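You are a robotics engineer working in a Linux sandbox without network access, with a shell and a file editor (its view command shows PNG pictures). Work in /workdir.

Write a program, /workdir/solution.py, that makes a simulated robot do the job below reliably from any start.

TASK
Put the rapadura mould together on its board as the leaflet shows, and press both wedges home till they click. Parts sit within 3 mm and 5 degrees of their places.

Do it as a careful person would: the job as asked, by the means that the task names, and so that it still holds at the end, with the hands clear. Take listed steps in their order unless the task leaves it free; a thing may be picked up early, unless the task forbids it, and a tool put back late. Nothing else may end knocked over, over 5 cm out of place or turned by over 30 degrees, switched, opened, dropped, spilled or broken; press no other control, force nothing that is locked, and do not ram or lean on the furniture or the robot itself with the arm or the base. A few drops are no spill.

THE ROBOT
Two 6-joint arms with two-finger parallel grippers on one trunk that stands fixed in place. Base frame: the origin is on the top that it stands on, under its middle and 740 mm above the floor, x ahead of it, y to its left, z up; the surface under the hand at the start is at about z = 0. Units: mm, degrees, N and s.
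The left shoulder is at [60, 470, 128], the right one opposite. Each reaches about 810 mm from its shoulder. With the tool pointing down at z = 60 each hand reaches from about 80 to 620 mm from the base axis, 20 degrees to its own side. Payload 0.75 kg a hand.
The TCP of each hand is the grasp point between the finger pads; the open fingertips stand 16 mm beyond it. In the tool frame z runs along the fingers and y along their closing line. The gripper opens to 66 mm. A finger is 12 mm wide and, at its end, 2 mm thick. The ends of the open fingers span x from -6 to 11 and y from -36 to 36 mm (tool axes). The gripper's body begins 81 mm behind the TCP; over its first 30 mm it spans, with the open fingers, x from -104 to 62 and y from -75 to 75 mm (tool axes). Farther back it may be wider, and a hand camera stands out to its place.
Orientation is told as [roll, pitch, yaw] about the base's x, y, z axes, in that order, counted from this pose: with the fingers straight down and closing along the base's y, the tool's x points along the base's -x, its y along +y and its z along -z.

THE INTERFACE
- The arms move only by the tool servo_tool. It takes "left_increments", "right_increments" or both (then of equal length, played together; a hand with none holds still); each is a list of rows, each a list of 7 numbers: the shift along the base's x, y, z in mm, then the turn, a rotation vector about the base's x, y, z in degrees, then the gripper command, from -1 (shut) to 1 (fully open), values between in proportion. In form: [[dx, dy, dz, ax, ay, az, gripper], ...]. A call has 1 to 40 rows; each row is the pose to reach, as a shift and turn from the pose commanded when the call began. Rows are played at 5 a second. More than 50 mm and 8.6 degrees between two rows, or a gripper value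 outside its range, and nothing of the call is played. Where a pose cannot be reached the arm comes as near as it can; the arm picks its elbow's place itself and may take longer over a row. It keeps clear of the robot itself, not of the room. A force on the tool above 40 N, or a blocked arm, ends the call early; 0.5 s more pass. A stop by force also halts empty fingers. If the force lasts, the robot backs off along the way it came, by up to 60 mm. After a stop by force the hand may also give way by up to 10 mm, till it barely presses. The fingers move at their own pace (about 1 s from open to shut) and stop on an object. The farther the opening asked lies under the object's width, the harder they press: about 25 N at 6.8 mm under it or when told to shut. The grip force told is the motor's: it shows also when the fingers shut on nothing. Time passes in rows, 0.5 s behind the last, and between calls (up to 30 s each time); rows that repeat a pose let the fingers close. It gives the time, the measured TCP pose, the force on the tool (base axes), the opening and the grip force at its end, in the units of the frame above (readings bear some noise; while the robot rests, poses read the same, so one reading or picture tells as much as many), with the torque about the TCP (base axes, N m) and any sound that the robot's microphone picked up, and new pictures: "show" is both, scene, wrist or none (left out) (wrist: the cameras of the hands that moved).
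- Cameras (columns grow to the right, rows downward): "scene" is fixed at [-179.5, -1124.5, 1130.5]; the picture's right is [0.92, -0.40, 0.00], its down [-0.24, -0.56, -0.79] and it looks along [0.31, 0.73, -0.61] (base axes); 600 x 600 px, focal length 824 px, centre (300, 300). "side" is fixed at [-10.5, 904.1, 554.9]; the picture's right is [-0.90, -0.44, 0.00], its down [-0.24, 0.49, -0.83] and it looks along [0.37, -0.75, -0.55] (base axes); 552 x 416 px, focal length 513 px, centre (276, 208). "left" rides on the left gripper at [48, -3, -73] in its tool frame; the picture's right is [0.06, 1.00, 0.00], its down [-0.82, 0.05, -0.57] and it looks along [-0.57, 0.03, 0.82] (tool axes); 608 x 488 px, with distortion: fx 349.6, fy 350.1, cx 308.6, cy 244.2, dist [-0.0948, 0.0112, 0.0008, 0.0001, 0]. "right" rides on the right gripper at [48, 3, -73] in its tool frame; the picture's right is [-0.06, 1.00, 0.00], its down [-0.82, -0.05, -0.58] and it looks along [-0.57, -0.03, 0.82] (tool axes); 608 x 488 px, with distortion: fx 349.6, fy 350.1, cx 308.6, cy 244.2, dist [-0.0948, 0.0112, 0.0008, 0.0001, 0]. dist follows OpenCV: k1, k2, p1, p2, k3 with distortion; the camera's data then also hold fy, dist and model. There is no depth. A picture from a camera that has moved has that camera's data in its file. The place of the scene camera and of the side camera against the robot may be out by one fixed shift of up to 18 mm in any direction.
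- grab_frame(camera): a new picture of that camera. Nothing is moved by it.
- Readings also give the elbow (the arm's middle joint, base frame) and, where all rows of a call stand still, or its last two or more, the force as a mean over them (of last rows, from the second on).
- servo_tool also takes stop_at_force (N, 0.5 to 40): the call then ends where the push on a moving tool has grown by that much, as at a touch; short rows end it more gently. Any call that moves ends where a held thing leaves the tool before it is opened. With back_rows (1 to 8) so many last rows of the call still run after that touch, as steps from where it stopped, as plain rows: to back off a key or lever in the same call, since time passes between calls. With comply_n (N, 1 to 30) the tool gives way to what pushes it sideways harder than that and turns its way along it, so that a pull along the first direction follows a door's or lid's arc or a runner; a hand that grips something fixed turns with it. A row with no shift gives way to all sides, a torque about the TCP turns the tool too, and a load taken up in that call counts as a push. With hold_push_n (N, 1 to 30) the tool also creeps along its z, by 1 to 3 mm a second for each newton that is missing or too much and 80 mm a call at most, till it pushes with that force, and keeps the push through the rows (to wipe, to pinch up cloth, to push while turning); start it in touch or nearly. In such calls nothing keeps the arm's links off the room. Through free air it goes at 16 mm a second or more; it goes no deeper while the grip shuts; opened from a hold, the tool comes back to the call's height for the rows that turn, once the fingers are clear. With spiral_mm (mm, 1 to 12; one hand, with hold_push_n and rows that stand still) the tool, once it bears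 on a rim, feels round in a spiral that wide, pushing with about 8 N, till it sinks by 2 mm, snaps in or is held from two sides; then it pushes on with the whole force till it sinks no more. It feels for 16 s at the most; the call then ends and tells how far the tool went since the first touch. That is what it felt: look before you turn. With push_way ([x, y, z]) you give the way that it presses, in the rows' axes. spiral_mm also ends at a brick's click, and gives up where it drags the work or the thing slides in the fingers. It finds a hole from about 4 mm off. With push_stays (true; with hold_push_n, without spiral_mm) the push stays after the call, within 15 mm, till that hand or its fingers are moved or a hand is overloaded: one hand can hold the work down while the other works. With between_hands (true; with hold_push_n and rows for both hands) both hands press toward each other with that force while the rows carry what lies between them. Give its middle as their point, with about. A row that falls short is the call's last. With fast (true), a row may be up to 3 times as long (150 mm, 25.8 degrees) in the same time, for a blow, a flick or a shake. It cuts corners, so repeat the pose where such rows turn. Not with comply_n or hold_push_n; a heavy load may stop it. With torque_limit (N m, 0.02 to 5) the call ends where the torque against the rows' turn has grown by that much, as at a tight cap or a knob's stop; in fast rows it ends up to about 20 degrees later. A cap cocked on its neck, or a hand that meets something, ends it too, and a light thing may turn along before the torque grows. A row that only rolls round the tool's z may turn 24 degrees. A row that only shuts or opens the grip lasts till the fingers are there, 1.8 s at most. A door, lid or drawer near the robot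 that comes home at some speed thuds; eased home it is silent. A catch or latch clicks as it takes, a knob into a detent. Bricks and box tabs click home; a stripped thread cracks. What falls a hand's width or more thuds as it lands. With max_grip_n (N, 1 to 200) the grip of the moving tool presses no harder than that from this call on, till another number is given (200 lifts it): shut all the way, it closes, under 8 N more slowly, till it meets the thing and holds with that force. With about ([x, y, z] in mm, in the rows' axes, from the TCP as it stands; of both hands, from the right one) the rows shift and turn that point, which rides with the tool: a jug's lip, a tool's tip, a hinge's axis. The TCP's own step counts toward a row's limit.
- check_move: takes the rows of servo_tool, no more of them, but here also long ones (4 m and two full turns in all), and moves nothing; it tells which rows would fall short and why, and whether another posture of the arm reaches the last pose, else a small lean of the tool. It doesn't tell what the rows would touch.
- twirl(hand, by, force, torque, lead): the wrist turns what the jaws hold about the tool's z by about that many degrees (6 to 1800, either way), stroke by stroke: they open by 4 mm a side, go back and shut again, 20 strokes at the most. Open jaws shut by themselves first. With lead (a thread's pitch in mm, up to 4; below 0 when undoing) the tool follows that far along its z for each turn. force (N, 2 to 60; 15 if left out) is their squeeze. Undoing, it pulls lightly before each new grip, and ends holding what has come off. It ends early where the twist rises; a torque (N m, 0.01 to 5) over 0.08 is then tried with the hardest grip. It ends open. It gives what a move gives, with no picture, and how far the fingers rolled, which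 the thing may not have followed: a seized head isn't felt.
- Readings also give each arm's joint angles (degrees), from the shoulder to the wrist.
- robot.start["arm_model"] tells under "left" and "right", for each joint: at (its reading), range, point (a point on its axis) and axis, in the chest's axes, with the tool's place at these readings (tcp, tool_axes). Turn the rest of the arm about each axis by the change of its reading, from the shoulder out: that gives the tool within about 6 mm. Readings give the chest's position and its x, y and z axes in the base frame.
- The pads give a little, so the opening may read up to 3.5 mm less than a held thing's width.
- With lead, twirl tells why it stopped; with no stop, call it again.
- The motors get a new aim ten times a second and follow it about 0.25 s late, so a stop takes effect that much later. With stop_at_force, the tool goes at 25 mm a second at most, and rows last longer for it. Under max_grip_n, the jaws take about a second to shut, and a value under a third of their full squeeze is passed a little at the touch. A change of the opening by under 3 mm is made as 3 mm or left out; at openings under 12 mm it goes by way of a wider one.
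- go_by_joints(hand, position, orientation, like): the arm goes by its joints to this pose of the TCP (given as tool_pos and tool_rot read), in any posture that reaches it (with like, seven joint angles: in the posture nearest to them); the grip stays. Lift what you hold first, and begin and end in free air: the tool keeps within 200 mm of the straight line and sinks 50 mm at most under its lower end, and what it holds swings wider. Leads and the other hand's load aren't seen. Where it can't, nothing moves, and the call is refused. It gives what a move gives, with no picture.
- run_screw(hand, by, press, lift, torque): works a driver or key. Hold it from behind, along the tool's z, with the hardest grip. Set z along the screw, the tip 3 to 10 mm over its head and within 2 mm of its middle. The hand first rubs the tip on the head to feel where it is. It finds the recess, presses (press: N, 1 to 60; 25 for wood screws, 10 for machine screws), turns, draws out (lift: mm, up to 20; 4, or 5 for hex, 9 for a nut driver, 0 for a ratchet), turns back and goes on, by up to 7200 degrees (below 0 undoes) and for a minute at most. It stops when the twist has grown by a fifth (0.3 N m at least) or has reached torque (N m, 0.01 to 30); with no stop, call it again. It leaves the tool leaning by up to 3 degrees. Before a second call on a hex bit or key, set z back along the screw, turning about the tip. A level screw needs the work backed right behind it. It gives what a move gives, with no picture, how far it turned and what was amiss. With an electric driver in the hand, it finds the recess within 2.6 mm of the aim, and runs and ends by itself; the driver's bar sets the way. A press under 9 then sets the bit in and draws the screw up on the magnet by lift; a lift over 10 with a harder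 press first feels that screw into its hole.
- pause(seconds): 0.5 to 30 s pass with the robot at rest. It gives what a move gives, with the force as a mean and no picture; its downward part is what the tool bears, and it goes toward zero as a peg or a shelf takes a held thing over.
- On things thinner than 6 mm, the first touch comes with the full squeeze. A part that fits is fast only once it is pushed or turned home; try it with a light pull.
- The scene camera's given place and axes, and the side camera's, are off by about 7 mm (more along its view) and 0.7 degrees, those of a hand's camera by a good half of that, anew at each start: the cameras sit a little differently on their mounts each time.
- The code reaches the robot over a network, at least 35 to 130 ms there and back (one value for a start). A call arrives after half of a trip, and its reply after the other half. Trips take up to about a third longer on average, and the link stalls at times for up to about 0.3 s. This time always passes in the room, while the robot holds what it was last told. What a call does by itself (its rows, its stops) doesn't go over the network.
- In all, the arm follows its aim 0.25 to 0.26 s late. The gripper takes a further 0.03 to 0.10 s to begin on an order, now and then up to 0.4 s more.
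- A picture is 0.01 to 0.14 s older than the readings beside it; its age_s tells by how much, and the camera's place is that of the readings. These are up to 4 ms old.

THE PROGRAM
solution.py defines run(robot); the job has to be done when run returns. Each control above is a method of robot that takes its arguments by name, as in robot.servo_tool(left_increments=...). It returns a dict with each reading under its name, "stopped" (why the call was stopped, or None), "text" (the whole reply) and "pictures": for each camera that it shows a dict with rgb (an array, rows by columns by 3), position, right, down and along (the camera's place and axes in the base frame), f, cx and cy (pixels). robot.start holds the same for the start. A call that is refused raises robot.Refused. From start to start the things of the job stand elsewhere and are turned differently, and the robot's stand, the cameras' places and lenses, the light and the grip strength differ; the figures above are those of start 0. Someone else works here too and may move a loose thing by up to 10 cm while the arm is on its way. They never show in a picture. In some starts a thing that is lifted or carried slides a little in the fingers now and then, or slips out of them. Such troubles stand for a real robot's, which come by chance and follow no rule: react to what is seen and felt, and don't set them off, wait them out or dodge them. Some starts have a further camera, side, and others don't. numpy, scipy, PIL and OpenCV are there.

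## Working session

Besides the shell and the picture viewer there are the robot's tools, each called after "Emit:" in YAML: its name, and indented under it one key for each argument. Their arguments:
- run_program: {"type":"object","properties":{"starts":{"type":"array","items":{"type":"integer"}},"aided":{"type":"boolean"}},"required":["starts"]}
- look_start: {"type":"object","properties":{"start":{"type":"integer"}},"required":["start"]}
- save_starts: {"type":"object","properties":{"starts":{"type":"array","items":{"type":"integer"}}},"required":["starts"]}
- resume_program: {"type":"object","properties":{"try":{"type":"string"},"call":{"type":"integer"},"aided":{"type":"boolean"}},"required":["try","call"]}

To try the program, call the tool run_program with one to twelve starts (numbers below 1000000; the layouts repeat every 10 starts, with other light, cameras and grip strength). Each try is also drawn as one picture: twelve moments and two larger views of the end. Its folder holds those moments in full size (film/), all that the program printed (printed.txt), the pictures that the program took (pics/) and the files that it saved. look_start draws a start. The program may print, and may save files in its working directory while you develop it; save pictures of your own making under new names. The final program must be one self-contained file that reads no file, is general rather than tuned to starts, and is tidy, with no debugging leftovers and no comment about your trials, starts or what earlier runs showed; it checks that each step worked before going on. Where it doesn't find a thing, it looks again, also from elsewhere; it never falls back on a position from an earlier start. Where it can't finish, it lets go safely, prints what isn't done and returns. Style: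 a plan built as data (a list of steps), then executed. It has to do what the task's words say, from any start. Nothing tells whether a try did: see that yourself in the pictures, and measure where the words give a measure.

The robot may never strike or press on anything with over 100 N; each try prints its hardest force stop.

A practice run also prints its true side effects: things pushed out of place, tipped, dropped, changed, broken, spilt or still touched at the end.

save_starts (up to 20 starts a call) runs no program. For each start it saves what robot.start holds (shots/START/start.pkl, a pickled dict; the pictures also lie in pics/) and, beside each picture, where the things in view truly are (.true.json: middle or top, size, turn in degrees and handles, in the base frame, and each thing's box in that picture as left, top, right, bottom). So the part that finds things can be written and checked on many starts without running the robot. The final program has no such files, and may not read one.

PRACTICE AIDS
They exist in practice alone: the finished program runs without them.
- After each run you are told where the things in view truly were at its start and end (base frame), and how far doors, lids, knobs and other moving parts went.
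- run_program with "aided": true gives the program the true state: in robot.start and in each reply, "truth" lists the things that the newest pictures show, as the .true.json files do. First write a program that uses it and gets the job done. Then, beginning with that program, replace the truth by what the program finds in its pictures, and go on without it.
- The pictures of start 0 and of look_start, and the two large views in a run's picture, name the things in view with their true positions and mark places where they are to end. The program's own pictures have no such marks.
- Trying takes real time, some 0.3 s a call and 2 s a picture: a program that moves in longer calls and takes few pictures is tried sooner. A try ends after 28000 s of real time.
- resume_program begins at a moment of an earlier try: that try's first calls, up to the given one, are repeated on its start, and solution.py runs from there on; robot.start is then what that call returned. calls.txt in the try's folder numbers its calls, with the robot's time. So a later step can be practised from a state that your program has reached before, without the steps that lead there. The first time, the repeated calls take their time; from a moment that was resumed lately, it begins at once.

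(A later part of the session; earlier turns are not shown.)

```bash
cd /workdir && cat src/p5_scene.py src/p5b_fallen.py
```

```text
# ---------------------------------------------------------------- what is where

@dataclass(eq=False)
class Part:
    shape: Shape
    place: np.ndarray

    @property
    def middle(self):
        return apply(self.place, self.shape.middle)

    @property
    def spine(self):
        """Points along the middle of the part."""
        return apply(self.place, self.shape.middle + np.outer(np.linspace(-0.4, 0.4, 15), (self.shape.size[0], 0, 0)))

    @property
    def stands(self):
        """Whether it is upright on the table, or in its pocket."""
        return self.place[2, 2] > 0.98 and self.place[2, 3] < 12

    @property
    def pocket(self):
        return POCKET.moved(self.place) if self.shape is WEDGE and self.stands and self.place[2, 3] > 3 else []

    @property
    def prisms(self):
        return self.shape.moved(self.place) + self.pocket


@dataclass(eq=False)
class Seat:
    """Where a part belongs, in the board's axes.

    On its way down the part dips into the mould at `entry` above that place, and the fit gets tight at `gate`.
    `slack` is how well it has to be lined up, along and across. `side` tells the hand that puts it in.
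    """
    shape: Shape
    place: np.ndarray
    entry: float
    gate: float
    slack: tuple
    side: str

    @property
    def release(self):
        """How high above its place the part may be let go."""
        return max(self.gate - 4, 0)

    @property
    def places(self):
        """A slat fits either way round."""
        return [self.place] if self.shape is WEDGE else [self.place, self.place @ placed(yaw=180)]


@dataclass
class Search:
    """How one kind of loose part is looked for, where it stands and where it lies."""
    heights: tuple
    foot: float
    sigmas: tuple
    yaw_step: int
    mistakes: list
    least_score: float
    lying_colour: str
    lying_sigmas: tuple


SEARCHES = {
    LONG: Search((4, 20, 40), 0, (8, 3, 0.3, 0.5, 0.1, 2), 3, [placed(x) for x in range(-70, 71, 23)], 0.55,
                 "light brown", (6, 3, 3, 4, 2.5, 2.5)),
    CROSS: Search((36,), 0, (6, 3, 0.3, 0.5, 0.1, 2), 3, [placed(x) for x in range(-60, 61, 15)], 0.6,
                  "light yellow", (6, 3, 3, 4, 2.5, 2.5)),
    WEDGE: Search((42, 66), 6, (3, 3, 0.5, 1, 1.5, 12), 15,
                  [placed(10, yaw=yaw) @ placed(-10) for yaw in range(0, 360, 45)], 0.61, "red", (3, 3, 3, 5, 5, 6)),
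}
TABLE = (0, 700, -400, 700)


def swung(hold, angle):
    """How a part sits in the fingers after it has swung about their pads."""
    return pose(PADS) @ placed(pitch=angle) @ pose(-PADS) @ hold


class Scene:
    """What the hand cameras have found: the board, the parts seated on it and the loose ones."""

    def __init__(self, robot):
        self.robot, self.estimate = robot, Estimate()
        self.arms = {side: Arm(robot, side, self.estimate) for side in ("left", "right")}
        self.board_found = False
        self.mould, self.filled, self.loose, self.missed, self.pockets = BOARD, [], [], [], []
        for arm in self.arms.values():
            self.find_mount(arm, View(robot.start["pictures"][arm.side]))

    def find_mount(self, arm, view):
        """Learns how the camera sits on the hand, from the fingers in its picture."""
        def fit_from(shift, learn_above=1.0):
            self.estimate.suppose_mount(arm, shift)
            return self.estimate.fit(view, Fingers(arm.opening), lambda: inv(self.estimate.mount(arm)),
                                     leeway((0.1,) * 3 + (0.02,) * 3), learn_above=learn_above)

        shifts = [(0, 0, 0), *product((-3, 3), (-3, 3), (-5, 5)), *product((-7, 0, 7), (-7, 0, 7), (0,))]
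        fit_from(max(shifts, key=lambda shift: fit_from(shift).score - 0.005 * norm(shift)), learn_above=0.6)

    @property
    def board(self):
        return self.estimate.board

    def other(self, arm):
        return self.arms["right" if arm.side == "left" else "left"]

    def mark(self, seat, filled):
        self.filled = [other for other in self.filled if other is not seat] + [seat] * filled
        parts = [prism for other in self.filled for prism in other.shape.moved(other.place)]
        self.mould = Shape("mould", "brown", BOARD.prisms + parts)

    def doubt(self, part):
        """Notes that the part is no longer where it was last known."""
        self.loose = [other for other in self.loose if other is not part]
        self.missed.append(part)

    def parts(self, shape):
        return [part for part in self.loose if part.shape is shape]

    def prisms(self, without=None):
        """Everything that stands on the table."""
        loose = [prism for part in self.loose if part is not without for prism in part.prisms]
        return loose + (self.mould.moved(self.board) if self.board_found else [])

    def obstacles(self, without=None):
        return self.prisms(without) + self.pockets + LEAFLET.moved(self.board)

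    def blockers(self, arm, prisms):
        """The prisms, and the other hand if it is at work, in the camera's axes."""
        other, to_camera = self.other(arm), inv(arm.camera)
        other_hand = gripper(round(other.opening)).moved(other.tool) if other.held else []
        return [prism.moved(to_camera) for prism in prisms + other_hand]

    def look(self, arm):
        """Takes a picture; measures the held part and the mould in it."""
        arm.view = View(self.robot.grab_frame(camera=arm.side)["pictures"][arm.side])
        for outline in finger_outlines(arm.opening):
            arm.view.cover(apply(inv(self.estimate.mount(arm)), outline), 7)
        if arm.held:
            self.measure_hold(arm)
        if self.board_found:
            self.measure_board(arm)
        arm.view.camera = arm.camera

    def measure_hold(self, arm):
        """Refines how the part sits in the fingers, and follows it where it has slid or swung."""
        closing = np.abs(arm.hold[1, :3]).argmax()
        axes = [[1, 0, 2], [0, 1, 2], [0, 2, 1]][closing]

        def fitted(swing, slide, shifts=(1.2, 0.3, 3), turns=(0.5, 3, 0.4)):
            seating = shifted(swung(arm.last_seating, swing), *(-slide * arm.tool[2, :3]))
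            freedom = leeway((*np.take(shifts, axes), *np.take(turns, axes)), apply(inv(seating), PADS))
            fit = fit_shape(arm.held, freedom, (arm.view, inv(self.estimate.mount(arm)) @ seating, ()))
            return fit.score * (fit.count > 20), seating @ nudge(fit.change)

        best, hold = fitted(0, 0, (0.6, 0.3, 0.6), (0.5, 0.35, 0.4))
        if best > 0.5:
            arm.hold = hold
        for slips, least in (([(0, 0)], 0.55), (product((0, -8, 8, -15, 15, -22, 22, -30, 30), (0, 7, 14)), 0.65)):
            score, hold = max((fitted(*slip) for slip in slips), key=lambda pair: pair[0])
            if score > best + 0.05 or best < 0.5: print('      still', round(best, 2), 'slid', round(score, 2), nudge_of(inv(arm.last_seating) @ hold))  # dev
            if score > max(best + 0.08, least):
                arm.hold = arm.last_seating = hold
            best = max(best, score)
            if best > 0.65:
                break

    def watch(self, arm):
        """Measures from the side, with the free hand's camera, how the other hand holds its part."""
        holder = self.other(arm)
        self.look(arm)
        guesses = [holder.tool @ swung(holder.hold, swing) @ placed(along, 0, -slide)
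                   for swing, along, slide in product((0, -9, 9), (0, -10, 10), (0, 8))]
        freedom = leeway((4, 0.5, 3, 0.7, 3, 0.4), apply(inv(holder.hold), PADS))
        place, fit = self.measure(arm, holder.held, guesses, freedom, self.prisms())
        change = nudge_of(inv(holder.tool @ holder.hold) @ place)
        print('      watch', round(fit.score, 2), fit.count, change)  # dev
        if fit.score > 0.6 and fit.count > 40:
            holder.hold = holder.last_seating = holder.hold @ nudge(change * (1, 0, 1, 0, 1, 0))

    def measure_board(self, arm):
        held = [Part(holder.held, holder.tool @ holder.hold) for holder in self.arms.values() if holder.held]
        in_front = [prism for part in self.loose + held for prism in part.prisms]
        return self.estimate.fit(arm.view, self.mould, lambda: inv(arm.camera) @ self.board,
                                 leeway((0.3,) * 3 + (0.06,) * 3), self.blockers(arm, in_front), learn_above=0.42)

    def find_board(self, arm):
        matches = colour_matches(arm.view, arm.camera, "brown", BOARD.size[:2], (5, 28), (100, 650, -150, 450),
                                 range(-120, -59, 2), 1)
        for x, y, yaw in matches:
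            self.estimate.suppose_board(placed(x, y, 0, yaw))
            self.board_found = self.measure_board(arm).score > 0.5
        return self.board_found

    def measure(self, arm, shape, guesses, freedom, prisms, learn_above=1.0):
        """Where the last picture shows a part that is about at one of the guesses, and the fit."""
        blockers = self.blockers(arm, prisms)

        def fit_at(guess, learn_above=1.0):
            if shape is WEDGE and not arm.view.shows(shape, inv(arm.camera) @ guess):
                return Fit(np.zeros(6), freedom, freedom)
            pocket = [prism.moved(inv(arm.camera)) for prism in Part(shape, guess).pocket]
            return self.estimate.fit(arm.view, shape, lambda: inv(arm.camera) @ guess, freedom,
                                     blockers + pocket, learn_above)

        best = max(guesses, key=lambda guess: fit_at(guess).merit) if len(guesses) > 1 else guesses[0]
        fit = fit_at(best, learn_above)
        return best @ nudge(freedom @ inv(fit.prior) @ fit.change), fit

    def on_board(self, point):
        return np.all(np.abs(apply(inv(self.board), point)[:2]) < BOARD.high[:2] + 8)

    def in_the_way(self, part):
        """Whether a loose part lies where the mould goes."""
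        outline = apply(inv(self.board) @ part.place, part.shape.outline)
        return np.all(np.abs(outline[:, :2]) < (150, 100), axis=1).any()

    def spot(self, arm, shape):
        """Notes the loose parts of one kind that the last picture shows whole."""
        search = SEARCHES[shape]
        for x, y, yaw in colour_matches(arm.view, arm.camera, shape.colour, shape.size[:2], search.heights, TABLE,
                                        range(0, 180, search.yaw_step), 8):
            if self.on_board((x, y, 0)):
                continue
            guess = placed(x, y, search.foot, yaw) @ placed(-shape.middle[0])
            place, fit = self.measure(arm, shape, [guess @ mistake for mistake in search.mistakes],
                                      leeway(search.sigmas, shape.middle * (1, 1, 0)), self.mould.moved(self.board))
            if fit.score > search.least_score and fit.count > 25:
                self.add_if_new(Part(shape, place))

    def add_if_new(self, part):
        if all(prism.distance(part.spine) > 2 for prism in self.prisms()):
            self.loose.append(part)

    def spot_fallen(self, views, missed):
        """Notes the parts of one kind that lie in any way around where one was missed."""
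        shape, search = missed.shape, SEARCHES[missed.shape]
        volume = Volume(views, search.lying_colour, missed.middle)
        volume.explain([prism for seat in self.filled for prism in seat.shape.moved(self.board @ seat.place)
                        if seat.shape is shape])
        heights = (0, BOARD_TOP, LUG_TOP, MOULD_TOP) if self.on_board(missed.middle) else (0, BOARD_TOP)
        landings = [placed(*missed.place[:2, 3], z, yaw_of(missed.place)) for z in heights]
        for _ in range(5):
            volume.explain([prism for part in self.parts(shape) for prism in shape.moved(part.place)])
            guesses = volume.best_places(shape, 3) + landings
            if not guesses:
                break
            place, fit = fit_anyhow(views, shape, guesses, self.prisms())
            part, landings = Part(shape, place), []
            print('     fallen?', round(fit.score, 2), fit.count, part.middle, 'up', place[2, :3].round(2).tolist())  # dev
            if fit.score > 0.62 and fit.support > shape.size.max() / 3:
                standing = placed(*place[:2, 3], search.foot * (place[2, 3] > 3), yaw_of(place))
                self.add_if_new(Part(shape, standing) if part.stands else part)
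            volume.explain(shape.moved(guesses[0]))

    def confirm(self, arm, part, first):
        """Measures a part from near, the first time with wider doubts. False where it is not there any more."""
        shape, search = part.shape, SEARCHES[part.shape]
        mistakes = [pose(sign * 7 * axis) for axis in np.eye(3)[:2 if part.stands else 3] for sign in (1, -1)]
        freedom = leeway(search.lying_sigmas, shape.middle)
        if part.stands:
            freedom = leeway(np.minimum(search.sigmas, 5 if first else 2), shape.middle * (1, 1, 0))
            mistakes = mistakes if shape is WEDGE else search.mistakes
        guesses = [part.place] + [part.place @ mistake for mistake in mistakes if first]
        place, fit = self.measure(arm, shape, guesses, freedom, self.prisms(without=part), search.least_score)
        print('     confirm', round(fit.score, 2), fit.count, nudge_of(inv(part.place) @ place)) if not part.stands or fit.score < 0.65 else 0  # dev
        is_there = fit.score > (search.least_score if first and part in self.loose else 0.5)
        if is_there:
            part.place = place
        return is_there

    def in_seat(self, arm, seat):
        """The part that the last picture shows in or on the seat, or None."""
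        goal = self.board @ seat.place
        sigmas = (1.5, 2.5, 3, 2.5, 4, 0.7) if seat.shape is WEDGE else (1.5, 1, 3, 2.5, 1.5, 0.7)
        guesses = [shifted(goal, z=lift) for lift in np.arange(0, seat.entry + 1, 9)]
        place, fit = self.measure(arm, seat.shape, guesses, leeway(sigmas), self.prisms())
        print('     in seat', round(fit.score, 2), fit.count, nudge_of(inv(goal) @ place))  # dev
        return Part(seat.shape, place) if fit.score > 0.57 else None

    def height_in(self, seat, part):
        """How far the highest end of the part is above its place."""
        foot = seat.shape.foot
        return (apply(inv(self.board @ seat.place) @ part.place, foot) - foot)[:, 2].max()


# ---------------------------------------------------------------- fallen parts

def skin(shape):
    """Points spread over the part's faces, slots left aside, and for each the outward normal times its area."""
    outline = cv2.convexHull(shape.prisms[0].profile.astype(np.float32))[:, 0].astype(float)
    corners = Prism(outline, 1, shape.low[1], shape.high[1]).corners
    points, areas = [], []
    for face in ((0, 1, 2, 3), (4, 5, 6, 7), (0, 1, 5, 4), (1, 2, 6, 5), (2, 3, 7, 6), (3, 0, 4, 7)):
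        a, b, c, d = corners[list(face)]
        counts = np.ceil(np.sqrt([norm(b - a), norm(d - a)]) * 0.65)
        area = np.cross(c - a, d - b) / 2 / counts.prod()
        for u, v in product(*((np.arange(count) + 0.5) / count for count in counts)):
            points.append((a + u * (b - a)) * (1 - v) + (d + u * (c - d)) * v - shape.middle)
            areas.append(area * np.sign(area @ points[-1]))
    return np.array(points), np.array(areas)


class Volume:
    """The room above the table around a point: how much each bit of it has a colour in all views."""
    PITCH = 2.5

    def __init__(self, views, colour, centre):
        self.views, self.maps = views, [view.colours[colour].copy() for view in views]
        self.origin = np.array([centre[0] - 220, centre[1] - 220, 0])
        points = self.origin + self.PITCH * np.moveaxis(np.mgrid[:177, :177, :42], 0, -1)
        seen = [apply(inv(view.camera), points.reshape(177, -1, 3)) for view in views]
        self.pixels = [view.project(local).astype(np.float32) for view, local in zip(views, seen)]
        self.visible = np.array([view.sees(local) for view, local in zip(views, seen)])
        self.values = None

    def explain(self, prisms):
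        """Takes known things out of the colour maps, and builds the volume from the rest."""
        for view, colour_map in zip(self.views, self.maps):
            known = np.zeros(colour_map.shape, np.uint8)
            for prism in prisms:
                edges = np.linspace(prism.edges[:, 0], prism.edges[:, 1], 8).reshape(-1, 3)
                outline = cv2.convexHull(view.project(apply(inv(view.camera), edges)).round().astype(np.int32))
                cv2.fillPoly(known, [outline], 1)
            np.minimum(colour_map, 0, out=colour_map, where=cv2.dilate(known, np.ones((5, 5))) > 0)
        votes = [View.sample(colour_map, pixels) for colour_map, pixels in zip(self.maps, self.pixels)]
        mean = (self.visible * votes).sum(0) / np.maximum(self.visible.sum(0), 2.5)
        self.values = np.pad(mean.reshape(177, 177, 42) - 0.3, 1, constant_values=-1)

    def best_places(self, shape, most):
        """Poses in which the shape's faces hold the most colour. Of a slat, the steep faces count little."""
        sides = 1 if shape is WEDGE else 0.1
        random, (points, areas) = np.random.default_rng(0), skin(shape)
        seeds = self.origin + self.PITCH * (np.argwhere(self.values > 0.3) - 1)
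        if len(seeds) < 30:
            return []

        def worth(middles, turns):
            axes = turns.as_matrix()
            cells = np.rint((points @ axes.transpose(0, 2, 1) + middles[:, None] - self.origin) / self.PITCH) + 1
            cells = np.clip(cells, 0, np.subtract(self.values.shape, 1)).astype(int)
            weights = np.clip(axes[:, 2] @ areas.T + sides * norm(areas, axis=1), 0, norm(areas, axis=1))
            return (self.values[cells[..., 0], cells[..., 1], cells[..., 2]] * weights).sum(1)

        count = 12000
        angles = random.normal(size=(count, 3)) * (180, 8, 15) + 90 * random.integers(4, size=(count, 3)) * (
            0, shape is WEDGE, 1)
        middles, turns = random.choice(seeds, count) - (0, 0, 8), Rotation.from_euler("ZYX", angles, degrees=True)
        worths = worth(middles, turns)
        for size in np.geomspace(1, 0.08, 60):
            keep = np.argsort(-worths)[:max(int(0.9 * len(worths)), 300)]
            middles, turns, worths = middles[keep], turns[keep], worths[keep]
            steps = size * random.normal(size=(len(keep), 6)) * (random.random((len(keep), 6)) < 0.5)
            new_middles = middles + turns.apply(steps[:, :3] * (shape.size / 6 + 5))
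            new_turns = turns * Rotation.from_rotvec(steps[:, 3:] * 25 / (shape.size.max() - shape.size + 50))
            new_worths = worth(new_middles, new_turns)
            better = new_worths > worths
            middles[better], worths[better] = new_middles[better], new_worths[better]
            turns = Rotation.from_quat(np.where(better[:, None], new_turns.as_quat(), turns.as_quat()))
        places = []
        for index in np.argsort(-worths)[:np.count_nonzero(worths > 100)]:
            place = pose(middles[index], turns[index].as_matrix()) @ pose(-shape.middle)
            corners = apply(place, shape.corners)
            if all(cdist(corners, apply(other, shape.corners)).min(1).mean() > 7 for other in places):
                places.append(place)
        return places[:most]


def lookalikes(shape):
    """Turns of a part about its middle that hardly change its outline."""
    turns = product((0, 180), (0, 90, 180, 270) if shape is WEDGE else (0,))
    return [pose(shape.middle) @ placed(yaw=yaw, roll=roll) @ pose(-shape.middle) for roll, yaw in turns]


def fit_anyhow(views, shape, guesses, prisms):
    """The pose near one of the guesses, or a turn of it that looks alike, in which the edges fit all views best."""
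    to_cameras = [inv(view.camera) for view in views]
    blockers = [[prism.moved(to_camera) for prism in prisms] for to_camera in to_cameras]

    def fitted(guess):
        sigmas = (4, 3, 3, 8, 8, 15) if shape is WEDGE else (12, 3, 4, 10, 1.5, 1.5)
        fit = fit_shape(shape, leeway(sigmas, shape.middle),
                        *((view, to @ guess, near) for view, to, near in zip(views, to_cameras, blockers)))
        return guess @ nudge(fit.change), fit

    def best_of(starts):
        return max((fitted(start @ alike) for start in starts for alike in lookalikes(shape)),
                   key=lambda pair: pair[1].support)

    place, _ = best_of(guesses)
    place, _ = best_of([place @ placed(shift) for shift in ((0,) if shape is WEDGE else (0, -35, 35, -68, 68))])
    return best_of([place])
```

```bash
cd /workdir && cat src/p6_grasp.py
```

```text
# ---------------------------------------------------------------- grasps

def finger_points(opening):
    return np.array([(x, side * (opening / 2 + y), FINGERTIP - up) for up in np.arange(0, 70, 4.0) for side in (1, -1)
                     for x in np.linspace(-4 - 0.35 * up, 9 + 0.2 * up, 4) for y in (0, 2 + 0.46 * up)])


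# Points on the hand camera and on the gripper's body, in tool axes.
BODY_POINTS = np.array([(x, y, z) for x, z in ((40, -72), (65, -61), (78, -80)) for y in range(-24, 25, 8)]
                       + [(x, y, -81) for x in np.linspace(-104, 62, 18) for y in np.linspace(-75, 75, 16)])


def clearance(points, prisms):
    return min([points[:, 2].min()] + [prism.distance(points) for prism in prisms])


def crowding(tool, points, prisms, room=8):
    """A cost that grows as points of the hand come near the table or the prisms."""
    return max(room - clearance(apply(tool, points), prisms), 0) ** 2 / 4


@dataclass(eq=False)
class Grasp:
    """A way to hold a part: the tool's pose in the part's axes before and after the fingers shut.

    `roll` is the angle between the two, and `seats` tells whether the part can be put in while it is held so.
    """
    open_pose: np.ndarray
    shut_pose: np.ndarray
    roll: float
    width: float
    cost: float
    seats: bool

    @property
    def opening(self):
        return self.width + (16 if self.seats else 13) + abs(self.roll) / 2


def grasps_at(pads, width, leans, rolls=(0,), back=0, cost=0, seats=False):
    """Grasps that come down along the z of the frame `pads`, and shut along its y."""
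    to_tool = DOWN @ pose(-PADS - (0, 0, back))
    for flip, lean, roll in product((0, 180), leans, rolls):
        leaning = pads @ placed(yaw=flip, pitch=-lean)
        yield Grasp(leaning @ placed(roll=roll) @ to_tool, leaning @ to_tool, roll, width,
                    cost + (lean / 12) ** 2 + abs(roll), seats)


def slat_grasps(shape, top_offsets, solid_offsets):
    """From the top and the foot across the slat's thickness, from either face across its height."""
    thickness, height = shape.size[1:]
    for x in top_offsets:
        yield from grasps_at(placed(x, 0, height / 2 + 6.7), thickness, (0, 8, -8, 15, -15, 22, -22, 28, -28),
                             (0, 7, -7, 13, -13), cost=abs(x) / 10, seats=True)
    for x, roll in product(solid_offsets, (180, 90, -90)):
        yield from grasps_at(placed(x, 0, height / 2, roll=roll), thickness if roll == 180 else height,
                             (0, 15, -15, 28, -28), back=4.5, cost=abs(x) / 25)


def wedge_grasps():
    """At either end: across the wedge's width from all round, across its thickness from either side."""
    for grasp in grasps_at(placed(6, 0, 48), WEDGE.size[1], (-25, -15, -32, -40, -46, 0, 15, 25, 32, 40), seats=True):
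        camera_misses_slanted_face = grasp.shut_pose[0, 0] < 0
        grasp.cost += 5 * camera_misses_slanted_face
        yield grasp
    for z, thickness in ((14, 11.8), (48, 18.5)):
        middle = placed(thickness / 2, 0, z, pitch=5.6)
        for pitch in range(0, 360, 45):
            yield from grasps_at(middle @ placed(pitch=pitch), WEDGE.size[1], (0, 15, -15), (0, 10, -10), back=4.5, cost=1)
        for roll in (90, -90):
            yield from grasps_at(middle @ placed(roll=roll) @ placed(yaw=90), thickness, (0, 15, -15, 30, -30), cost=1)


GRASPS = {shape: sorted(found, key=lambda grasp: grasp.cost) for shape, found in (
    (LONG, slat_grasps(LONG, (0, 15, -15, 55, -55, 70, -70), (0, 70, -70))),
    (CROSS, slat_grasps(CROSS, (33, -33, 45, -45, 60, -60), (33, -33, 46, -46))),
    (WEDGE, wedge_grasps()))}
LIFT, MEETING_POINT = 45, (320, 0, 200)


class Planner:
    """Chooses grasps, places on the table, and how the hands pass a fallen part between them."""
    EASY, FAIR, HOPELESS, HANDOVER = 11, 30, 80, 15

    def __init__(self, scene):
        self.scene = scene

    @staticmethod
    def taking_cost(arm, part, grasp, obstacles):
        tool = part.place @ grasp.open_pose
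        if tool[2, 2] > -0.6 or not arm.can_use(tool, LIFT):
            return np.inf
        tilt = np.degrees(np.arcsin(abs((part.place @ grasp.shut_pose)[2, 1])))
        fingers = crowding(tool, finger_points(grasp.opening), obstacles, 8 if part.stands else 5)
        if fingers > 5 and not part.stands:
            return np.inf
        return grasp.cost + (tilt / 15) ** 2 + max(fingers, crowding(tool, BODY_POINTS, obstacles))

    @staticmethod
    def placing_cost(arm, start, there, lift, width, obstacles):
        """The cost of bringing the tool from `start` to `there`, where it lets go `lift` higher at the most."""
        effort = arm.effort(start, there)
        if effort == np.inf:
            return effort
        return (effort + crowding(there, BODY_POINTS, obstacles)
                + 10 * crowding(shifted(there, z=lift), finger_points(width), obstacles, 1.5))

    def choose(self, arm, parts, goals, lift=0):
        """The cost of the best way for one hand to bring a part to a goal, that part, the grasp and the goal."""
        best = self.HOPELESS, None, None, None
        for part in parts:
            obstacles = self.scene.obstacles(without=part)
            for grasp in GRASPS[part.shape]:
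                if not grasp.seats or grasp.cost >= best[0]:
                    continue
                taking = self.taking_cost(arm, part, grasp, obstacles)
                for goal in goals if taking < best[0] else ():
                    cost = taking + self.placing_cost(arm, part.place @ grasp.open_pose, goal @ grasp.shut_pose,
                                                      lift, grasp.width, obstacles)
                    if cost < best[0]:
                        best = cost, part, grasp, goal
        return best

    def within_reach(self, arm, part):
        return any(self.taking_cost(arm, part, grasp, []) < self.EASY for grasp in GRASPS[part.shape] if grasp.seats)

    def free_spots(self, shape, ideal, without=None):
        """Both ways to stand a part on the table, clear of all else and near the ideal place."""
        obstacles = self.scene.obstacles(without)

        def cost(spot):
            room = min(prism.distance(Part(shape, spot).spine) for prism in obstacles)
            return norm(spot[:2, 3] - ideal) / 20 + max(40 - room, 0)

        steps = range(-90, 91, 15)
        spots = (placed(ideal[0] + x, ideal[1] + y, 0, yaw) for x, y, yaw in product(steps, steps, (0, 90)))
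        spot = min(spots, key=cost)
        return [spot, spot @ placed(yaw=180)]

    def resting_place(self, arm):
        """A free place for the held part, on that of its sides which is turned away from the hand."""
        shape, turns = arm.held, Rotation.create_group("O").as_matrix()
        spot = self.free_spots(shape, (330, 420) if arm.side == "left" else (300, -300))[0]
        places = [spot @ pose(rotation=axes) for axes in turns if shape is WEDGE or abs(axes[0, 0]) > 0.5]
        places = [shifted(place, z=-apply(place, shape.corners)[:, 2].min()) for place in places]
        return min(places, key=lambda place: min(arm.effort(arm.tool, place @ inv(arm.hold)), 15)
                   + 40 * (place @ inv(arm.hold))[2, 2])

    def way_out(self, part, first):
        """The points through which shut fingertips slide a lying part into the open.

        They push it from behind if they find room there, and else draw it along under them.
        """
        obstacles = self.scene.obstacles(without=part)
        points = np.vstack([part.spine, apply(part.place, part.shape.outline)]) * (1, 1, 0) + (0, 0, 10)

        def room(shift):
            return min(prism.distance(points + shift) for prism in obstacles)

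        def merit(shift):
            reach = min(arm.reach_of(pose(part.middle + shift)) for arm in self.scene.arms.values())
            return min(room(shift), 32) + min(room(shift / 2), 5) - norm(shift) / 20 - max(reach - 560, 0) / 3

        shifts = [turn((0, 0, yaw)) @ (length, 0, 0) for yaw, length in product(range(0, 360, 20), (20, 35, 50, 65))]
        shifts.sort(key=merit, reverse=True)
        for shift in shifts[:14]:
            way = shift / norm(shift)
            line = np.array([*part.middle[:2], 4]) - np.outer(np.arange(0, 200, 2), way)
            behind = next(point for point in line if part.prisms[0].distance([point]) > 14)
            if self.touching(behind, first)[0] < self.FAIR:
                return [behind, behind + shift + 10 * way]
        solid = part.shape.middle + (0, 0, 9 * (part.shape is CROSS))
        face = np.argmax(np.abs(part.place[2, :3]) / part.shape.size)
        solid[face] += np.sign(part.place[2, face]) * part.shape.size[face] / 2
        top = apply(part.place, solid)
        return [top, top - (0, 0, 6), np.array([*(top + shifts[0])[:2], 6])]

    def touching(self, point, first):
        """The cost, the arm and the pose with which shut fingertips best come down on the point."""
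        obstacles, points = self.scene.obstacles(), np.vstack([finger_points(0), BODY_POINTS])
        tools = [hand(*point, yaw, lean) @ pose((-PADS[0], 0, -FINGERTIP))
                 for yaw, lean in product(range(0, 360, 30), (0, 12, -12, 24, -24, 34, -34))]
        costs = [100 * (1 + tool[2, 2]) + 4 * crowding(shifted(tool, z=4), points, obstacles, 4) for tool in tools]
        return min(((cost + arm.effort(arm.tool, tool) + (arm is not first) if cost < self.HOPELESS else np.inf, arm, tool)
                    for arm in self.scene.arms.values() for cost, tool in zip(costs, tools)), key=lambda choice: choice[0])

    def meeting(self, shape, giver, held_at, width, grasp):
        """The part's pose in which the other hand best takes it by the grasp, or None where it cannot."""
        taker, offered = self.scene.other(giver), grasp.shut_pose
        if held_at[:3, 2] @ offered[:3, 2] > 0.45 or norm(apply(held_at, PADS) - apply(offered, PADS)) < 25:
            return None
        outline = apply(inv(held_at) @ offered, gripper(round(grasp.opening)).outline)
        gaps = [prism.distance(outline) for prism in gripper(round(width + 14)).prisms]
        if min(gaps[:8]) < 10 or min(gaps[8:]) < 20:
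            return None
        to_left = (offered - held_at)[:3, 2] * (1 if giver.side == "left" else -1)
        level = pose(rotation=Rotation.align_vectors([(0, 1, 0)], [to_left])[0].as_matrix())
        best, least = None, np.inf
        for yaw, pitch in product((0, 25, -25), range(0, 360, 20)):
            place = placed(*MEETING_POINT, yaw, pitch) @ level @ pose(-(held_at + offered)[:3, 3] / 2)
            tools = place @ held_at, place @ offered, place @ offered @ placed(z=-100)
            slope = abs(place[2, 0]) * (shape is not WEDGE)
            if slope > 0.5 or max(tool[2, 2] for tool in tools) > 0.1:
                continue
            postures = [arm.joints_for(tool, margin=3) for arm, tool in zip((giver, taker, taker), tools)]
            if all(joints is not None for joints in postures):
                cost = 3 * slope + sum((joints[3] / 90) ** 2 + (joints[5] / 150) ** 2 for joints in postures[:2])
                best, least = (place, cost) if cost < least else (best, least)
        return best

    def onward(self, shape, giver, grasp, handovers, finals):
        """The grasps by which the part is passed on so many times, to end in one of the final ones; or None."""
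        if not handovers:
            return []
        for offered in finals if handovers == 1 else GRASPS[shape]:
            if not offered.roll and self.meeting(shape, giver, grasp.shut_pose, grasp.width, offered) is not None:
                rest = self.onward(shape, self.scene.other(giver), offered, handovers - 1, finals)
                if rest is not None:
                    return [offered] + rest
        return None

    def relay(self, arm, part, goals, lift):
        """The hand that takes the part, and the grasps, one a hand in turn, after which `arm` can put it in."""
        obstacles, all_grasps = self.scene.obstacles(without=part), GRASPS[part.shape]
        ends = {grasp: grasp.cost + min(self.placing_cost(arm, DOWN, goal @ grasp.shut_pose, lift, grasp.width, obstacles)
                                        for goal in goals) for grasp in all_grasps if grasp.seats and not grasp.roll}
        finals = sorted((grasp for grasp in ends if ends[grasp] < self.FAIR / 2), key=ends.get)
        starts = {(first, grasp, handovers): self.taking_cost(first, part, grasp, obstacles) + self.HANDOVER * handovers
                  for first, handovers in ((self.scene.other(arm), 1), (arm, 2)) for grasp in all_grasps}
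        for first, grasp, handovers in sorted(starts, key=starts.get)[:20]:
            if starts[first, grasp, handovers] < self.HOPELESS:
                rest = self.onward(part.shape, first, grasp, handovers, finals)
                if rest:
                    return first, [grasp] + rest
        return None, []
```

```bash
cd /workdir && sed -n 1,270p src/p7_job.py
```

```text
# ---------------------------------------------------------------- handling parts

PARKED = {"left": hand(260, 420, 240), "right": hand(260, -400, 240)}
SAFE_HEIGHT, HOVER = 145, 4.5
CARRY_HEIGHTS = {LONG: 100, CROSS: 120, WEDGE: 105}


def upward(tool):
    """The steepest way along which open fingers slide off what they hold."""
    way = np.cross(tool[:3, 1], np.cross((0, 0, 1), tool[:3, 1]))
    return way / norm(way)


class Hands:
    """Moves the hands about, and takes, passes on and releases parts."""

    def __init__(self, scene, planner):
        self.scene, self.planner = scene, planner

    @staticmethod
    def is_parked(arm):
        return norm(difference(PARKED[arm.side], arm.tool)) < 30

    def park(self, arm):
        if not self.is_parked(arm):
            arm.move(arm.raised(arm.tool, SAFE_HEIGHT), PARKED[arm.side], step=42)

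    def travel(self, arm, goal, opening=Arm.FULL_OPENING):
        """Takes the empty hand over all parts to the goal, with the other hand out of the way."""
        self.park(self.scene.other(arm))
        arm.ask_opening(opening)
        arm.move(arm.raised(arm.tool, SAFE_HEIGHT), arm.raised(goal, SAFE_HEIGHT), goal, step=42)

    def view(self, arm, goal):
        self.travel(arm, goal)
        self.scene.look(arm)

    def look_at(self, first, point, bearing, distance):
        """Looks at the point from one side, with either hand. The arm that did it, or None."""
        for arm in (first, self.scene.other(first)):
            goal = arm.facing(point, bearing, distance, 32)
            outline = gripper(Arm.FULL_OPENING).outline
            if goal is not None and clearance(apply(goal, outline), self.scene.obstacles()) > 15:
                self.view(arm, goal)
                return arm
        return None

    def close_on(self, arm, part, grasp, way):
        """Lines the open hand up with the part, goes in against `way`, and shuts the fingers on it."""
        def tool_at(lift):
            return shifted(part.place @ grasp.open_pose, *(lift * way))

        for lift in (LIFT, 32, 32, 32):
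            arm.settle(tool_at(lift), 1.5)
            self.scene.look(arm)
            if not self.scene.confirm(arm, part, lift == LIFT):
                self.scene.doubt(part)
                raise Trouble(f"the {part.shape.name} is not where it was")
            miss = difference(tool_at(lift), arm.tool)
            print('   take', lift, miss)  # dev
            if norm(np.cross(miss[:3], way)) < 2.5 and norm(miss[3:]) < 6:
                break
        arm.move(tool_at(0), step=6)
        arm.settle(tool_at(0), 1.2)
        miss = PADS - apply(inv(arm.tool) @ part.place @ grasp.open_pose, PADS)
        arm.grip(0)
        print('   gripped', arm.opening, miss)  # dev
        if abs(arm.opening - grasp.width) > 4:
            self.scene.doubt(part)
            raise Trouble(f"the fingers did not shut on the {part.shape.name}")
        arm.held = part.shape
        arm.hold = arm.last_seating = shifted(inv(grasp.shut_pose), *miss * (-1, 0, -1))

    def take(self, arm, part, grasp):
        way = upward(part.place @ grasp.shut_pose)
        self.travel(arm, shifted(part.place @ grasp.open_pose, *(LIFT * way)), grasp.opening)
        self.close_on(arm, part, grasp, way)
        self.scene.loose.remove(part)
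        self.scene.pockets += part.pocket
        arm.move(shifted(arm.tool, z=20), step=7)
        self.lift(arm)

    def hand_over(self, giver, grasp):
        """Passes the held part to the other hand, which takes it by the grasp."""
        taker = self.scene.other(giver)
        place = self.planner.meeting(giver.held, giver, inv(giver.hold), giver.opening, grasp)
        if place is None:
            raise Trouble(f"the {giver.held.name} cannot be passed on as it is held")
        self.park(taker)
        giver.move(giver.raised(giver.tool, MEETING_POINT[2]), place @ inv(giver.hold), step=25)
        self.scene.look(giver)
        part = Part(giver.held, giver.tool @ giver.hold)
        tool = part.place @ grasp.open_pose
        taker.ask_opening(grasp.opening)
        taker.move(tool @ placed(z=-100), tool @ placed(z=-LIFT), step=30)
        self.close_on(taker, part, grasp, -tool[:3, 2])
        self.let_go(giver)
        self.park(giver)
        self.scene.look(taker)

    @staticmethod
    def lift(arm):
        """Raises the held part till it clears all others."""
        rise = max(CARRY_HEIGHTS[arm.held] - arm.lowest(arm.tool), 0)
        arm.move(arm.raised(arm.tool, arm.tool[2, 3] + min(rise, 25)), arm.raised(arm.tool, arm.tool[2, 3] + rise),
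                 step=20)

    def carry(self, arm, goal):
        """Brings the held part over the goal, keeping it away from the leaflet behind the board."""
        self.park(self.scene.other(arm))
        place, tool = arm.tool @ arm.hold, goal @ inv(arm.hold)
        back = shifted(arm.tool, x=min(self.scene.board[0, 3] + 30 - place[0, 3], 0))
        over = arm.raised(tool, tool[2, 3] + CARRY_HEIGHTS[arm.held] - goal[2, 3])
        arm.move(arm.raised(back, 0), arm.raised(over, back[2, 3]), over, step=25)
        self.scene.look(arm)

    def set_down(self, arm, spot):
        self.carry(arm, spot)
        arm.settle(shifted(spot, z=10) @ inv(arm.hold), 1.5)
        arm.go(shifted(spot, z=-4) @ inv(arm.hold), step=3, touching=True)
        part = Part(arm.held, shifted(spot, *(arm.tool @ arm.hold - spot)[:2, 3]))
        self.scene.loose.append(part)
        self.let_go(arm)
        return part

    @staticmethod
    def let_go(arm):
        """Opens the fingers and draws them off: upward near the table, backward in the air."""
        arm.held = None
        arm.relax()
        arm.grip(min(arm.opening + 14, arm.FULL_OPENING))
        way = 35 * upward(arm.tool) if arm.tool[2, 3] < SAFE_HEIGHT else -70 * arm.tool[:3, 2]
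        clear = arm.raised(shifted(arm.tool, *way), 0)
        if arm.joints_for(clear) is not None:
            arm.move(clear, step=10)
        arm.grip(arm.FULL_OPENING)

    def poise(self, first, point):
        """Brings the shut fingertips of either hand just over the point. That arm, and its pose at the touch."""
        cost, arm, tool = self.planner.touching(point, first)
        if cost > Planner.HOPELESS:
            raise Trouble(f"no fingertip gets at {point.round()}")
        self.travel(arm, shifted(tool, z=25), 0)
        self.scene.look(arm)
        arm.settle(shifted(tool, z=8), 1.2)
        return arm, tool

    def press(self, first, point):
        arm, tool = self.poise(first, point)
        arm.push(20)
        arm.move(shifted(tool, z=25), step=10)

    def slide_clear(self, first, part):
        """Slides a lying part away from what it lies against."""
        points = self.planner.way_out(part, first)
        print('  slide', part.middle, np.array(points))  # dev
        arm, tool = self.poise(first, points[0])
        arm.go(*(shifted(tool, *(point - points[0])) for point in points), step=4, touching=True)
        arm.move(shifted(arm.tool, z=35), step=10)
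        part.place = shifted(part.place, *(points[-1] - points[0])[:2])
        self.scene.doubt(part)


class Placing:
    """The held part on its way into a seat."""

    def __init__(self, scene, arm, seat):
        self.scene, self.arm, self.seat, self.watcher = scene, arm, seat, None
        costs = [Planner.placing_cost(arm, arm.tool, scene.board @ place @ inv(arm.hold), seat.release,
                                      seat.shape.size[1], scene.obstacles()) for place in seat.places]
        self.place = seat.places[np.argmin(costs)]
        if min(costs) == np.inf:
            raise Trouble(f"the {seat.shape.name} cannot be brought to its seat as it is held")

    def goal(self, lift=0, along=0):
        return self.scene.board @ self.place @ placed(along, 0, lift)

    def tool_at(self, lift, along=0):
        return self.goal(lift, along) @ inv(self.arm.hold)

    def offsets(self, along=0, tool=None):
        """How far each corner of the part's foot is from its place."""
        foot, tool = self.seat.shape.foot, self.arm.tool if tool is None else tool
        return apply(inv(self.goal(0, along)) @ tool @ self.arm.hold, foot) - foot

    def miss(self, along, tool=None):
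        """The sideways error, as a share of what the seat forgives."""
        return norm(self.offsets(along, tool)[:, :2] / self.seat.slack, axis=1).max()

    def off(self):  # dev
        return nudge_of(inv(self.goal()) @ self.arm.tool @ self.arm.hold)  # dev

    def post_watcher(self):
        """Has the free hand look on from the side, from where a slat's slide in the fingers shows best."""
        other = self.scene.other(self.arm)
        goal = other.facing(self.goal(self.seat.entry + 20)[:3, 3], -90, 285, 55)
        if goal is not None:
            other.ask_opening(other.FULL_OPENING)
            other.move(shifted(goal, y=-60), goal, step=42)
            self.watcher = other
            self.scene.watch(other)

    def look(self):
        self.scene.look(self.arm)
        if self.watcher:
            self.scene.watch(self.watcher)

    def line_up(self, along=0):
        """Brings the part just above the mould, till the picture shows it in line with its seat."""
        for _ in range(5):
            self.arm.settle(self.tool_at(self.seat.entry + 7, along), 1)
            self.look()
            print('   line up', round(self.miss(along), 2), self.off())  # dev
            if self.miss(along) < 1.5:
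                return
        if self.miss(along) > 4:
            raise Trouble(f"the {self.seat.shape.name} does not come in line with its seat")

    def hover(self, along):
        """Brings the part a little above where the fit gets tight, so that a push takes it there."""
        arm = self.arm
        for _ in range(5):
            arm.go(arm.dipped(self.tool_at(self.seat.gate, along), -HOVER), step=4, touching=True)
            print('   hover', along, round(self.miss(along, arm.dipped(arm.tool, self.offsets()[:, 2].mean() - self.seat.gate)), 2), self.off(), arm.force)  # dev
            if self.miss(along, arm.dipped(arm.tool, self.offsets()[:, 2].mean() - self.seat.gate)) < 1:
                break

    def ease_in(self):
        """Lowers a slat; where it stands on an edge, lifts it and tries a little further along."""
        arm, gate = self.arm, self.seat.gate
        if self.seat.shape is CROSS:
            self.post_watcher()
        self.line_up()
        for along in (0, 1, -1, 2, -2, 3, -3):
            self.hover(along)
            arm.push(max(self.offsets()[:, 2].mean() - gate, HOVER) + 7.5)
            self.look()
            print('   peck ', along, self.off(), arm.force, self.offsets()[:, 2].max().round(1))  # dev
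            if self.offsets()[:, 2].max() < gate - 2:
                break
        else:
            raise Trouble(f"the {self.seat.shape.name} does not go into its seat")
        mould = self.scene.mould.moved(self.scene.board)
        for lift in np.arange(0, gate - 7.5):
            if clearance(apply(self.tool_at(lift), finger_points(arm.opening)), mould) > 1.5:
                arm.go(self.tool_at(lift - 1.5, self.offsets()[:, 0].mean()), step=3, touching=True)
                print('   down', lift, self.off(), arm.force)  # dev
                break

    def drive_in(self):
        """Lowers a wedge along its ramp and presses it. Where it doesn't click, lifts it and tries again."""
        for along in (1.8, 3, 0.5):
            self.line_up(2.5)
            self.arm.go(self.tool_at(20, 2), step=4, touching=True)
            self.hover(along)
            self.arm.push(*range(12, 41, 4))
            if self.arm.clicked:
                break


# ---------------------------------------------------------------- the job

SEATS = ([Seat(LONG, placed(0, y, GROOVE_FLOOR), 5, 5, (0.7, 1.0), "left") for y in GROOVES]
         + [Seat(CROSS, placed(x, 0, BOARD_TOP, 90), 36, 17.5, (0.6, 1.2), "left") for x in (-35, 35, 105, -105)]
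         + [Seat(WEDGE, placed(111.5, y, BOARD_TOP), 36, 0, (1.0, 1.2), "right") for y in (-33, 33)])
VIEWS = {LONG: ("left", [hand(330, 450, 300, 0, 20), hand(380, 440, 300, -90, 20),
                         hand(380, 560, 300, -90, 20), hand(260, 380, 300, 0, 15)]),
         CROSS: ("right", [hand(330, -220, 280, 90, 15), hand(200, -160, 280, 90, 10),
                           hand(220, -130, 280, 0, 10), hand(380, -170, 250, 0, 10)]),
         WEDGE: ("right", [hand(420, -130, 230), hand(470, -220, 230, 80),
```

```bash
cd /workdir && sed -n 271,521p src/p7_job.py; cat src/logger.py dev/strip.py
```

```text
                           hand(400, -60, 190, -30), hand(380, -250, 250, 0, 10)])}
TABLE_SPOTS = ((340, 150), (400, -120), (380, 440), (180, -80), (180, 300), (350, -350))
WITHIN_BOTH_REACHES = (290, -80)
MOST_HEIGHT = 2.5


class Job:
    """The actions of the plan's steps. Each may be called again after it raised Trouble."""

    def __init__(self, robot):
        self.scene = Scene(robot)
        self.planner = Planner(self.scene)
        self.hands = Hands(self.scene, self.planner)
        self.left, self.right = self.scene.arms.values()

    def find_board(self):
        for goal in (hand(360, 300, 230, -90), hand(300, 170, 280), hand(380, 250, 300, -90, 10)):
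            self.hands.view(self.left, goal)
            if self.scene.find_board(self.left):
                break
        else:
            raise Trouble("the board is not to be seen")
        for arm, goal in ((self.left, hand(-80, 0, 140)), (self.left, hand(-20, 0, 170, 90)),
                          (self.right, hand(200, 0, 170, 180)), (self.right, hand(150, 20, 170, 0, 15))):
            self.hands.view(arm, self.scene.board @ goal)

    def search_around(self, missed):
        """Looks from several sides at where a part was missed."""
        point, views = np.array([*missed.middle[:2], 30]), []
        for bearing in (0, 90, 180, 270, 45, 225, 135, 315):
            arm = self.hands.look_at(self.left if point[1] > 50 else self.right, point, bearing, 300)
            views += [arm.view] if arm else []
            if len(views) == 5:
                break
        if len(views) > 2:
            self.scene.spot_fallen(views, missed)

    def survey(self, shape):
        """The loose parts of a kind that may be taken next. Where some are missing, looks for them anew."""
        scene = self.scene
        wanted = sum(seat.shape is shape and seat not in scene.filled for seat in SEATS)
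        if len(scene.parts(shape)) != wanted:
            scene.loose = [part for part in scene.loose if part.shape is not shape or not part.stands]
            for missed in reversed(scene.missed):
                if missed.shape is shape and len(scene.parts(shape)) < wanted:
                    self.search_around(missed)
            side, goals = VIEWS[shape]
            for goal in goals:
                if len(scene.parts(shape)) < wanted:
                    self.hands.view(scene.arms[side], goal)
                    scene.spot(scene.arms[side], shape)
            for x, y in TABLE_SPOTS:
                if not scene.parts(shape):
                    self.search_around(Part(shape, placed(x, y)))
            print('  found', shape.name, [(*part.middle.round(), round(yaw_of(part.place))) for part in scene.parts(shape)])  # dev
        parts = scene.parts(shape)
        if not parts:
            raise Trouble(f"no loose {shape.name} is to be seen")
        if len(parts) == wanted:
            scene.missed = [missed for missed in scene.missed if missed.shape is not shape]
        urgent = [part for part in parts if not part.stands and (scene.in_the_way(part) or part.middle[2] > 30)]
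        if urgent:
            return [max(urgent, key=lambda part: part.middle[2])]
        return sorted(parts, key=lambda part: not part.stands)

    def bring_near(self, parts):
        """Has the right hand stand a cross slat where the left one reaches it. False if it cannot."""
        choices = [self.planner.choose(self.right, [part], self.planner.free_spots(CROSS, WITHIN_BOTH_REACHES, part))
                   for part in parts]
        cost, part, grasp, spot = min(choices, key=lambda choice: choice[0])
        if cost > Planner.FAIR or not self.planner.within_reach(self.left, Part(CROSS, spot)):
            return False
        print('  stage', part.middle, spot[:3, 3], yaw_of(spot), nudge_of(grasp.open_pose @ DOWN), cost)  # dev
        self.hands.take(self.right, part, grasp)
        self.hands.set_down(self.right, spot)
        return True

    def pass_to(self, arm, part, goals, seat):
        """Takes up a part that lies awkwardly, and hands it on till the arm holds it right. False if there is no way."""
        holder, grasps = self.planner.relay(arm, part, goals, seat.release)
        if holder:
            print('  relay', holder.side, part.middle, [(g.shut_pose[:3, 3].round().tolist(), g.shut_pose[:3, 2].round(1).tolist()) for g in grasps])  # dev
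            self.hands.take(holder, part, grasps[0])
        for offered in grasps[1:]:
            self.hands.hand_over(holder, offered)
            holder = self.scene.other(holder)
        return holder is not None

    def fetch(self, arm, seat):
        """Gets a part into the hand, held so that it can go into the seat."""
        goals = [self.scene.board @ place for place in seat.places]
        for rounds_left in (3, 2, 1, 0):
            parts = self.survey(seat.shape)
            cost, part, grasp, _ = self.planner.choose(arm, parts, goals, seat.release)
            if seat.shape is CROSS and cost > Planner.EASY and rounds_left == 3 and self.bring_near(parts):
                continue
            if cost > Planner.FAIR and any(self.pass_to(arm, awkward, goals, seat) for awkward in parts):
                return
            if part:
                print('  chose', part.middle, nudge_of(grasp.open_pose @ DOWN), round(cost, 1))  # dev
                self.hands.take(arm, part, grasp)
                return
            if parts[-1].stands or not rounds_left:
                self.scene.doubt(parts[-1])
            elif not self.put_aside(parts[-1]):
                self.hands.slide_clear(arm, parts[-1])
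        raise Trouble(f"no {seat.shape.name} can be taken")

    def put_aside(self, part):
        """Takes a part up in any way, and lays it in the open. False if no grasp has room."""
        obstacles = self.scene.obstacles(without=part)
        costs = {(arm, grasp): Planner.taking_cost(arm, part, grasp, obstacles)
                 for arm, grasp in product((self.left, self.right), GRASPS[part.shape])}
        arm, grasp = min(costs, key=costs.get)
        if costs[arm, grasp] > Planner.HOPELESS:
            return False
        print('  aside', arm.side, part.middle, round(costs[arm, grasp]))  # dev
        self.hands.take(arm, part, grasp)
        self.hands.set_down(arm, self.planner.resting_place(arm))
        return True

    def inspect(self, seat):
        """The part that lies in or on the seat, seen from the side, or None."""
        point = apply(self.scene.board @ seat.place, seat.shape.middle)
        across = {LONG: 180, CROSS: 90, WEDGE: -110}[seat.shape]
        for bearing, distance in ((across, 190), (across + 35, 210), (across - 35, 230), (across + 180, 230)):
            arm = self.hands.look_at(self.scene.arms[seat.side], point, bearing, distance)
            part = arm and self.scene.in_seat(arm, seat)
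            if part:
                return part
        return None

    def finish(self, seat):
        """Notes whether the seat is filled: by a wedge that has clicked, or by a slat that is seen to be down."""
        scene, is_wedge = self.scene, seat.shape is WEDGE
        scene.mark(seat, is_wedge and self.right.clicked)
        if seat in scene.filled:
            self.right.clicked = False
            return
        part = self.inspect(seat)
        if part and MOST_HEIGHT < scene.height_in(seat, part) < seat.gate - 2:
            self.hands.press(self.left, apply(part.place, (0, 0, seat.shape.high[2])))
            part = self.inspect(seat)
        if part and (is_wedge or scene.height_in(seat, part) > MOST_HEIGHT):
            scene.loose.append(part)
        elif part:
            scene.mark(seat, True)

    def fill(self, seat):
        scene, arm = self.scene, self.scene.arms[seat.side]
        for part in [part for part in scene.loose if part.shape is not seat.shape and scene.in_the_way(part)]:
            if not self.put_aside(part):
                scene.doubt(part)
                raise Trouble(f"a {part.shape.name} lies in the way")
        self.fetch(arm, seat)
        placing = Placing(scene, arm, seat)
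        self.hands.carry(arm, placing.goal())
        if seat.shape is WEDGE:
            placing.drive_in()
        else:
            placing.ease_in()
        self.hands.let_go(arm)
        self.finish(seat)
        if seat not in scene.filled:
            scene.missed.append(Part(seat.shape, scene.board @ seat.place))
            raise Trouble(f"the {seat.shape.name} is not home in its seat")

    def clear_hands(self):
        for arm in (self.left, self.right):
            self.hands.park(arm)

    def empty_hands(self):
        """Gets both hands clear of whatever they touch, and sets down what they hold."""
        for arm in sorted((self.left, self.right), key=lambda arm: bool(arm.held)):
            if arm.held:
                self.hands.lift(arm)
                self.scene.doubt(self.hands.set_down(arm, self.planner.resting_place(arm)))
            elif not self.hands.is_parked(arm):
                self.hands.let_go(arm)
            self.hands.park(arm)
            if arm.lost:
                self.scene.doubt(arm.lost)
                arm.lost = None

    def recover(self, seat):
        """After trouble: empties the hands, and finds out how the seat and the slats that lie free in theirs are."""
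        scene = self.scene
        self.empty_hands()
        for other in [other for other in scene.filled if other.shape is scene.filled[-1].shape is not WEDGE]:
            self.finish(other)
            if other not in scene.filled:
                scene.missed.append(Part(other.shape, scene.board @ other.place))
        if seat and not any(scene.in_the_way(part) for part in scene.parts(seat.shape)):
            self.finish(seat)


# ---------------------------------------------------------------- the plan

@dataclass(eq=False)
class Step:
    """A step with a seat is done as long as that seat is filled; any other, once it has run."""
    name: str
    action: callable
    arguments: tuple = ()
    seat: Seat = None


def filling_steps(shape, wording):
    seats = [seat for seat in SEATS if seat.shape is shape]
    return [Step(wording.format(number), Job.fill, (seat,), seat) for number, seat in enumerate(seats, 1)]


PLAN = [Step("find the board", Job.find_board),
        Step("find the wedges", Job.survey, (WEDGE,)),
        Step("find the cross slats", Job.survey, (CROSS,)),
        *filling_steps(LONG, "stand long slat {} in its groove"),
        *filling_steps(CROSS, "lay cross slat {} into its notches"),
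        *filling_steps(WEDGE, "press wedge {} home"),
        Step("clear the hands", Job.clear_hands)]
ATTEMPTS = 6


def run(robot):
    job, have_run, failures, upset = Job(robot), set(), Counter(), False

    def steps_left():
        return [step for step in PLAN if not (step.seat in job.scene.filled if step.seat else step in have_run)]

    while steps_left() and max(failures.values(), default=0) < ATTEMPTS:
        step = steps_left()[0]
        print('recover' if upset else step.name)  # dev
        try:
            if upset:
                job.recover(step.seat)
                upset = False
            else:
                step.action(job, *step.arguments)
                have_run.add(step)
        except (Trouble, robot.Refused) as trouble:
            print(f"{step.name}: TROUBLE {trouble}")
            failures[step] += 1
            upset = True
    if not steps_left():
        print("The mould is together, and both wedges have clicked.")
        return
    for last_step in (job.empty_hands, job.empty_hands, job.clear_hands):
        try:
            last_step()
        except (Trouble, robot.Refused) as trouble:
            print(f"letting go: {trouble}")
    print("Not done:", "; ".join(step.name for step in steps_left()))


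import pickle as _pickle, traceback as _tb, builtins as _bi
_FITS=[]; _OUT=[]; _LOG=[]
def print(*a):
    s=' '.join(str(x) for x in a).replace('np.float64',''); _OUT.append(f'{len(_LOG)-1:3d} '+s)
class _Logged:
    def __init__(s, robot):
        s._r=robot; s.start=robot.start; s.Refused=robot.Refused; _LOG.append(('start',{},s._strip(robot.start)))
    def _strip(s,o):
        o=dict(o); o['pictures']={k:{a:b for a,b in p.items() if a!='rgb'} for k,p in (o.get('pictures') or {}).items()}; return o
    def __getattr__(s,name):
        def call(**kw):
            o=getattr(s._r,name)(**kw); _LOG.append((name,kw,s._strip(o))); return o
        return call
_init=View.__init__
def _new_init(self,picture):
    _init(self,picture); self.call=len(_LOG)-1; self.pos=picture['position']
View.__init__=_new_init
_fit=fit_shape
def fit_shape(shape,spread,*sights):
    f=_fit(shape,spread,*sights)
    for view,guess,blockers in sights:
        T=guess@nudge(f.change); P,_=view.edge_points(shape,T,blockers)
        _FITS.append(dict(call=view.call,pos=view.pos,name=getattr(shape,'name','fingers'),guess=guess,place=T,score=float(f.score),count=f.count,change=f.change,sd=np.sqrt(np.diag(f.spread)),px=view.project(apply(T,P)).astype(np.float16)))
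    return f
_run=run
def run(robot):
    np.set_printoptions(suppress=True,linewidth=200,precision=1)
    r=_Logged(robot)
    try: _run(r)
    except Exception: print(_tb.format_exc()[-900:])
    finally:
        _pickle.dump(_LOG,open('log.pkl','wb')); _pickle.dump(_FITS,open('fits.pkl','wb')); open('out.txt','w').write('\n'.join(_OUT)+'\n')
        _bi.print('\n'.join(_OUT[-2:])[-400:])
import re
s=''.join(l for l in open('/workdir/solution.py') if not l.rstrip().endswith('# dev'))
s=s.replace('TROUBLE ','')
s=re.sub(r'\n\n\n(    \S)',r'\n\n\1',s).rstrip()+'\n'
open('/workdir/solution.py','w').write(s)
```

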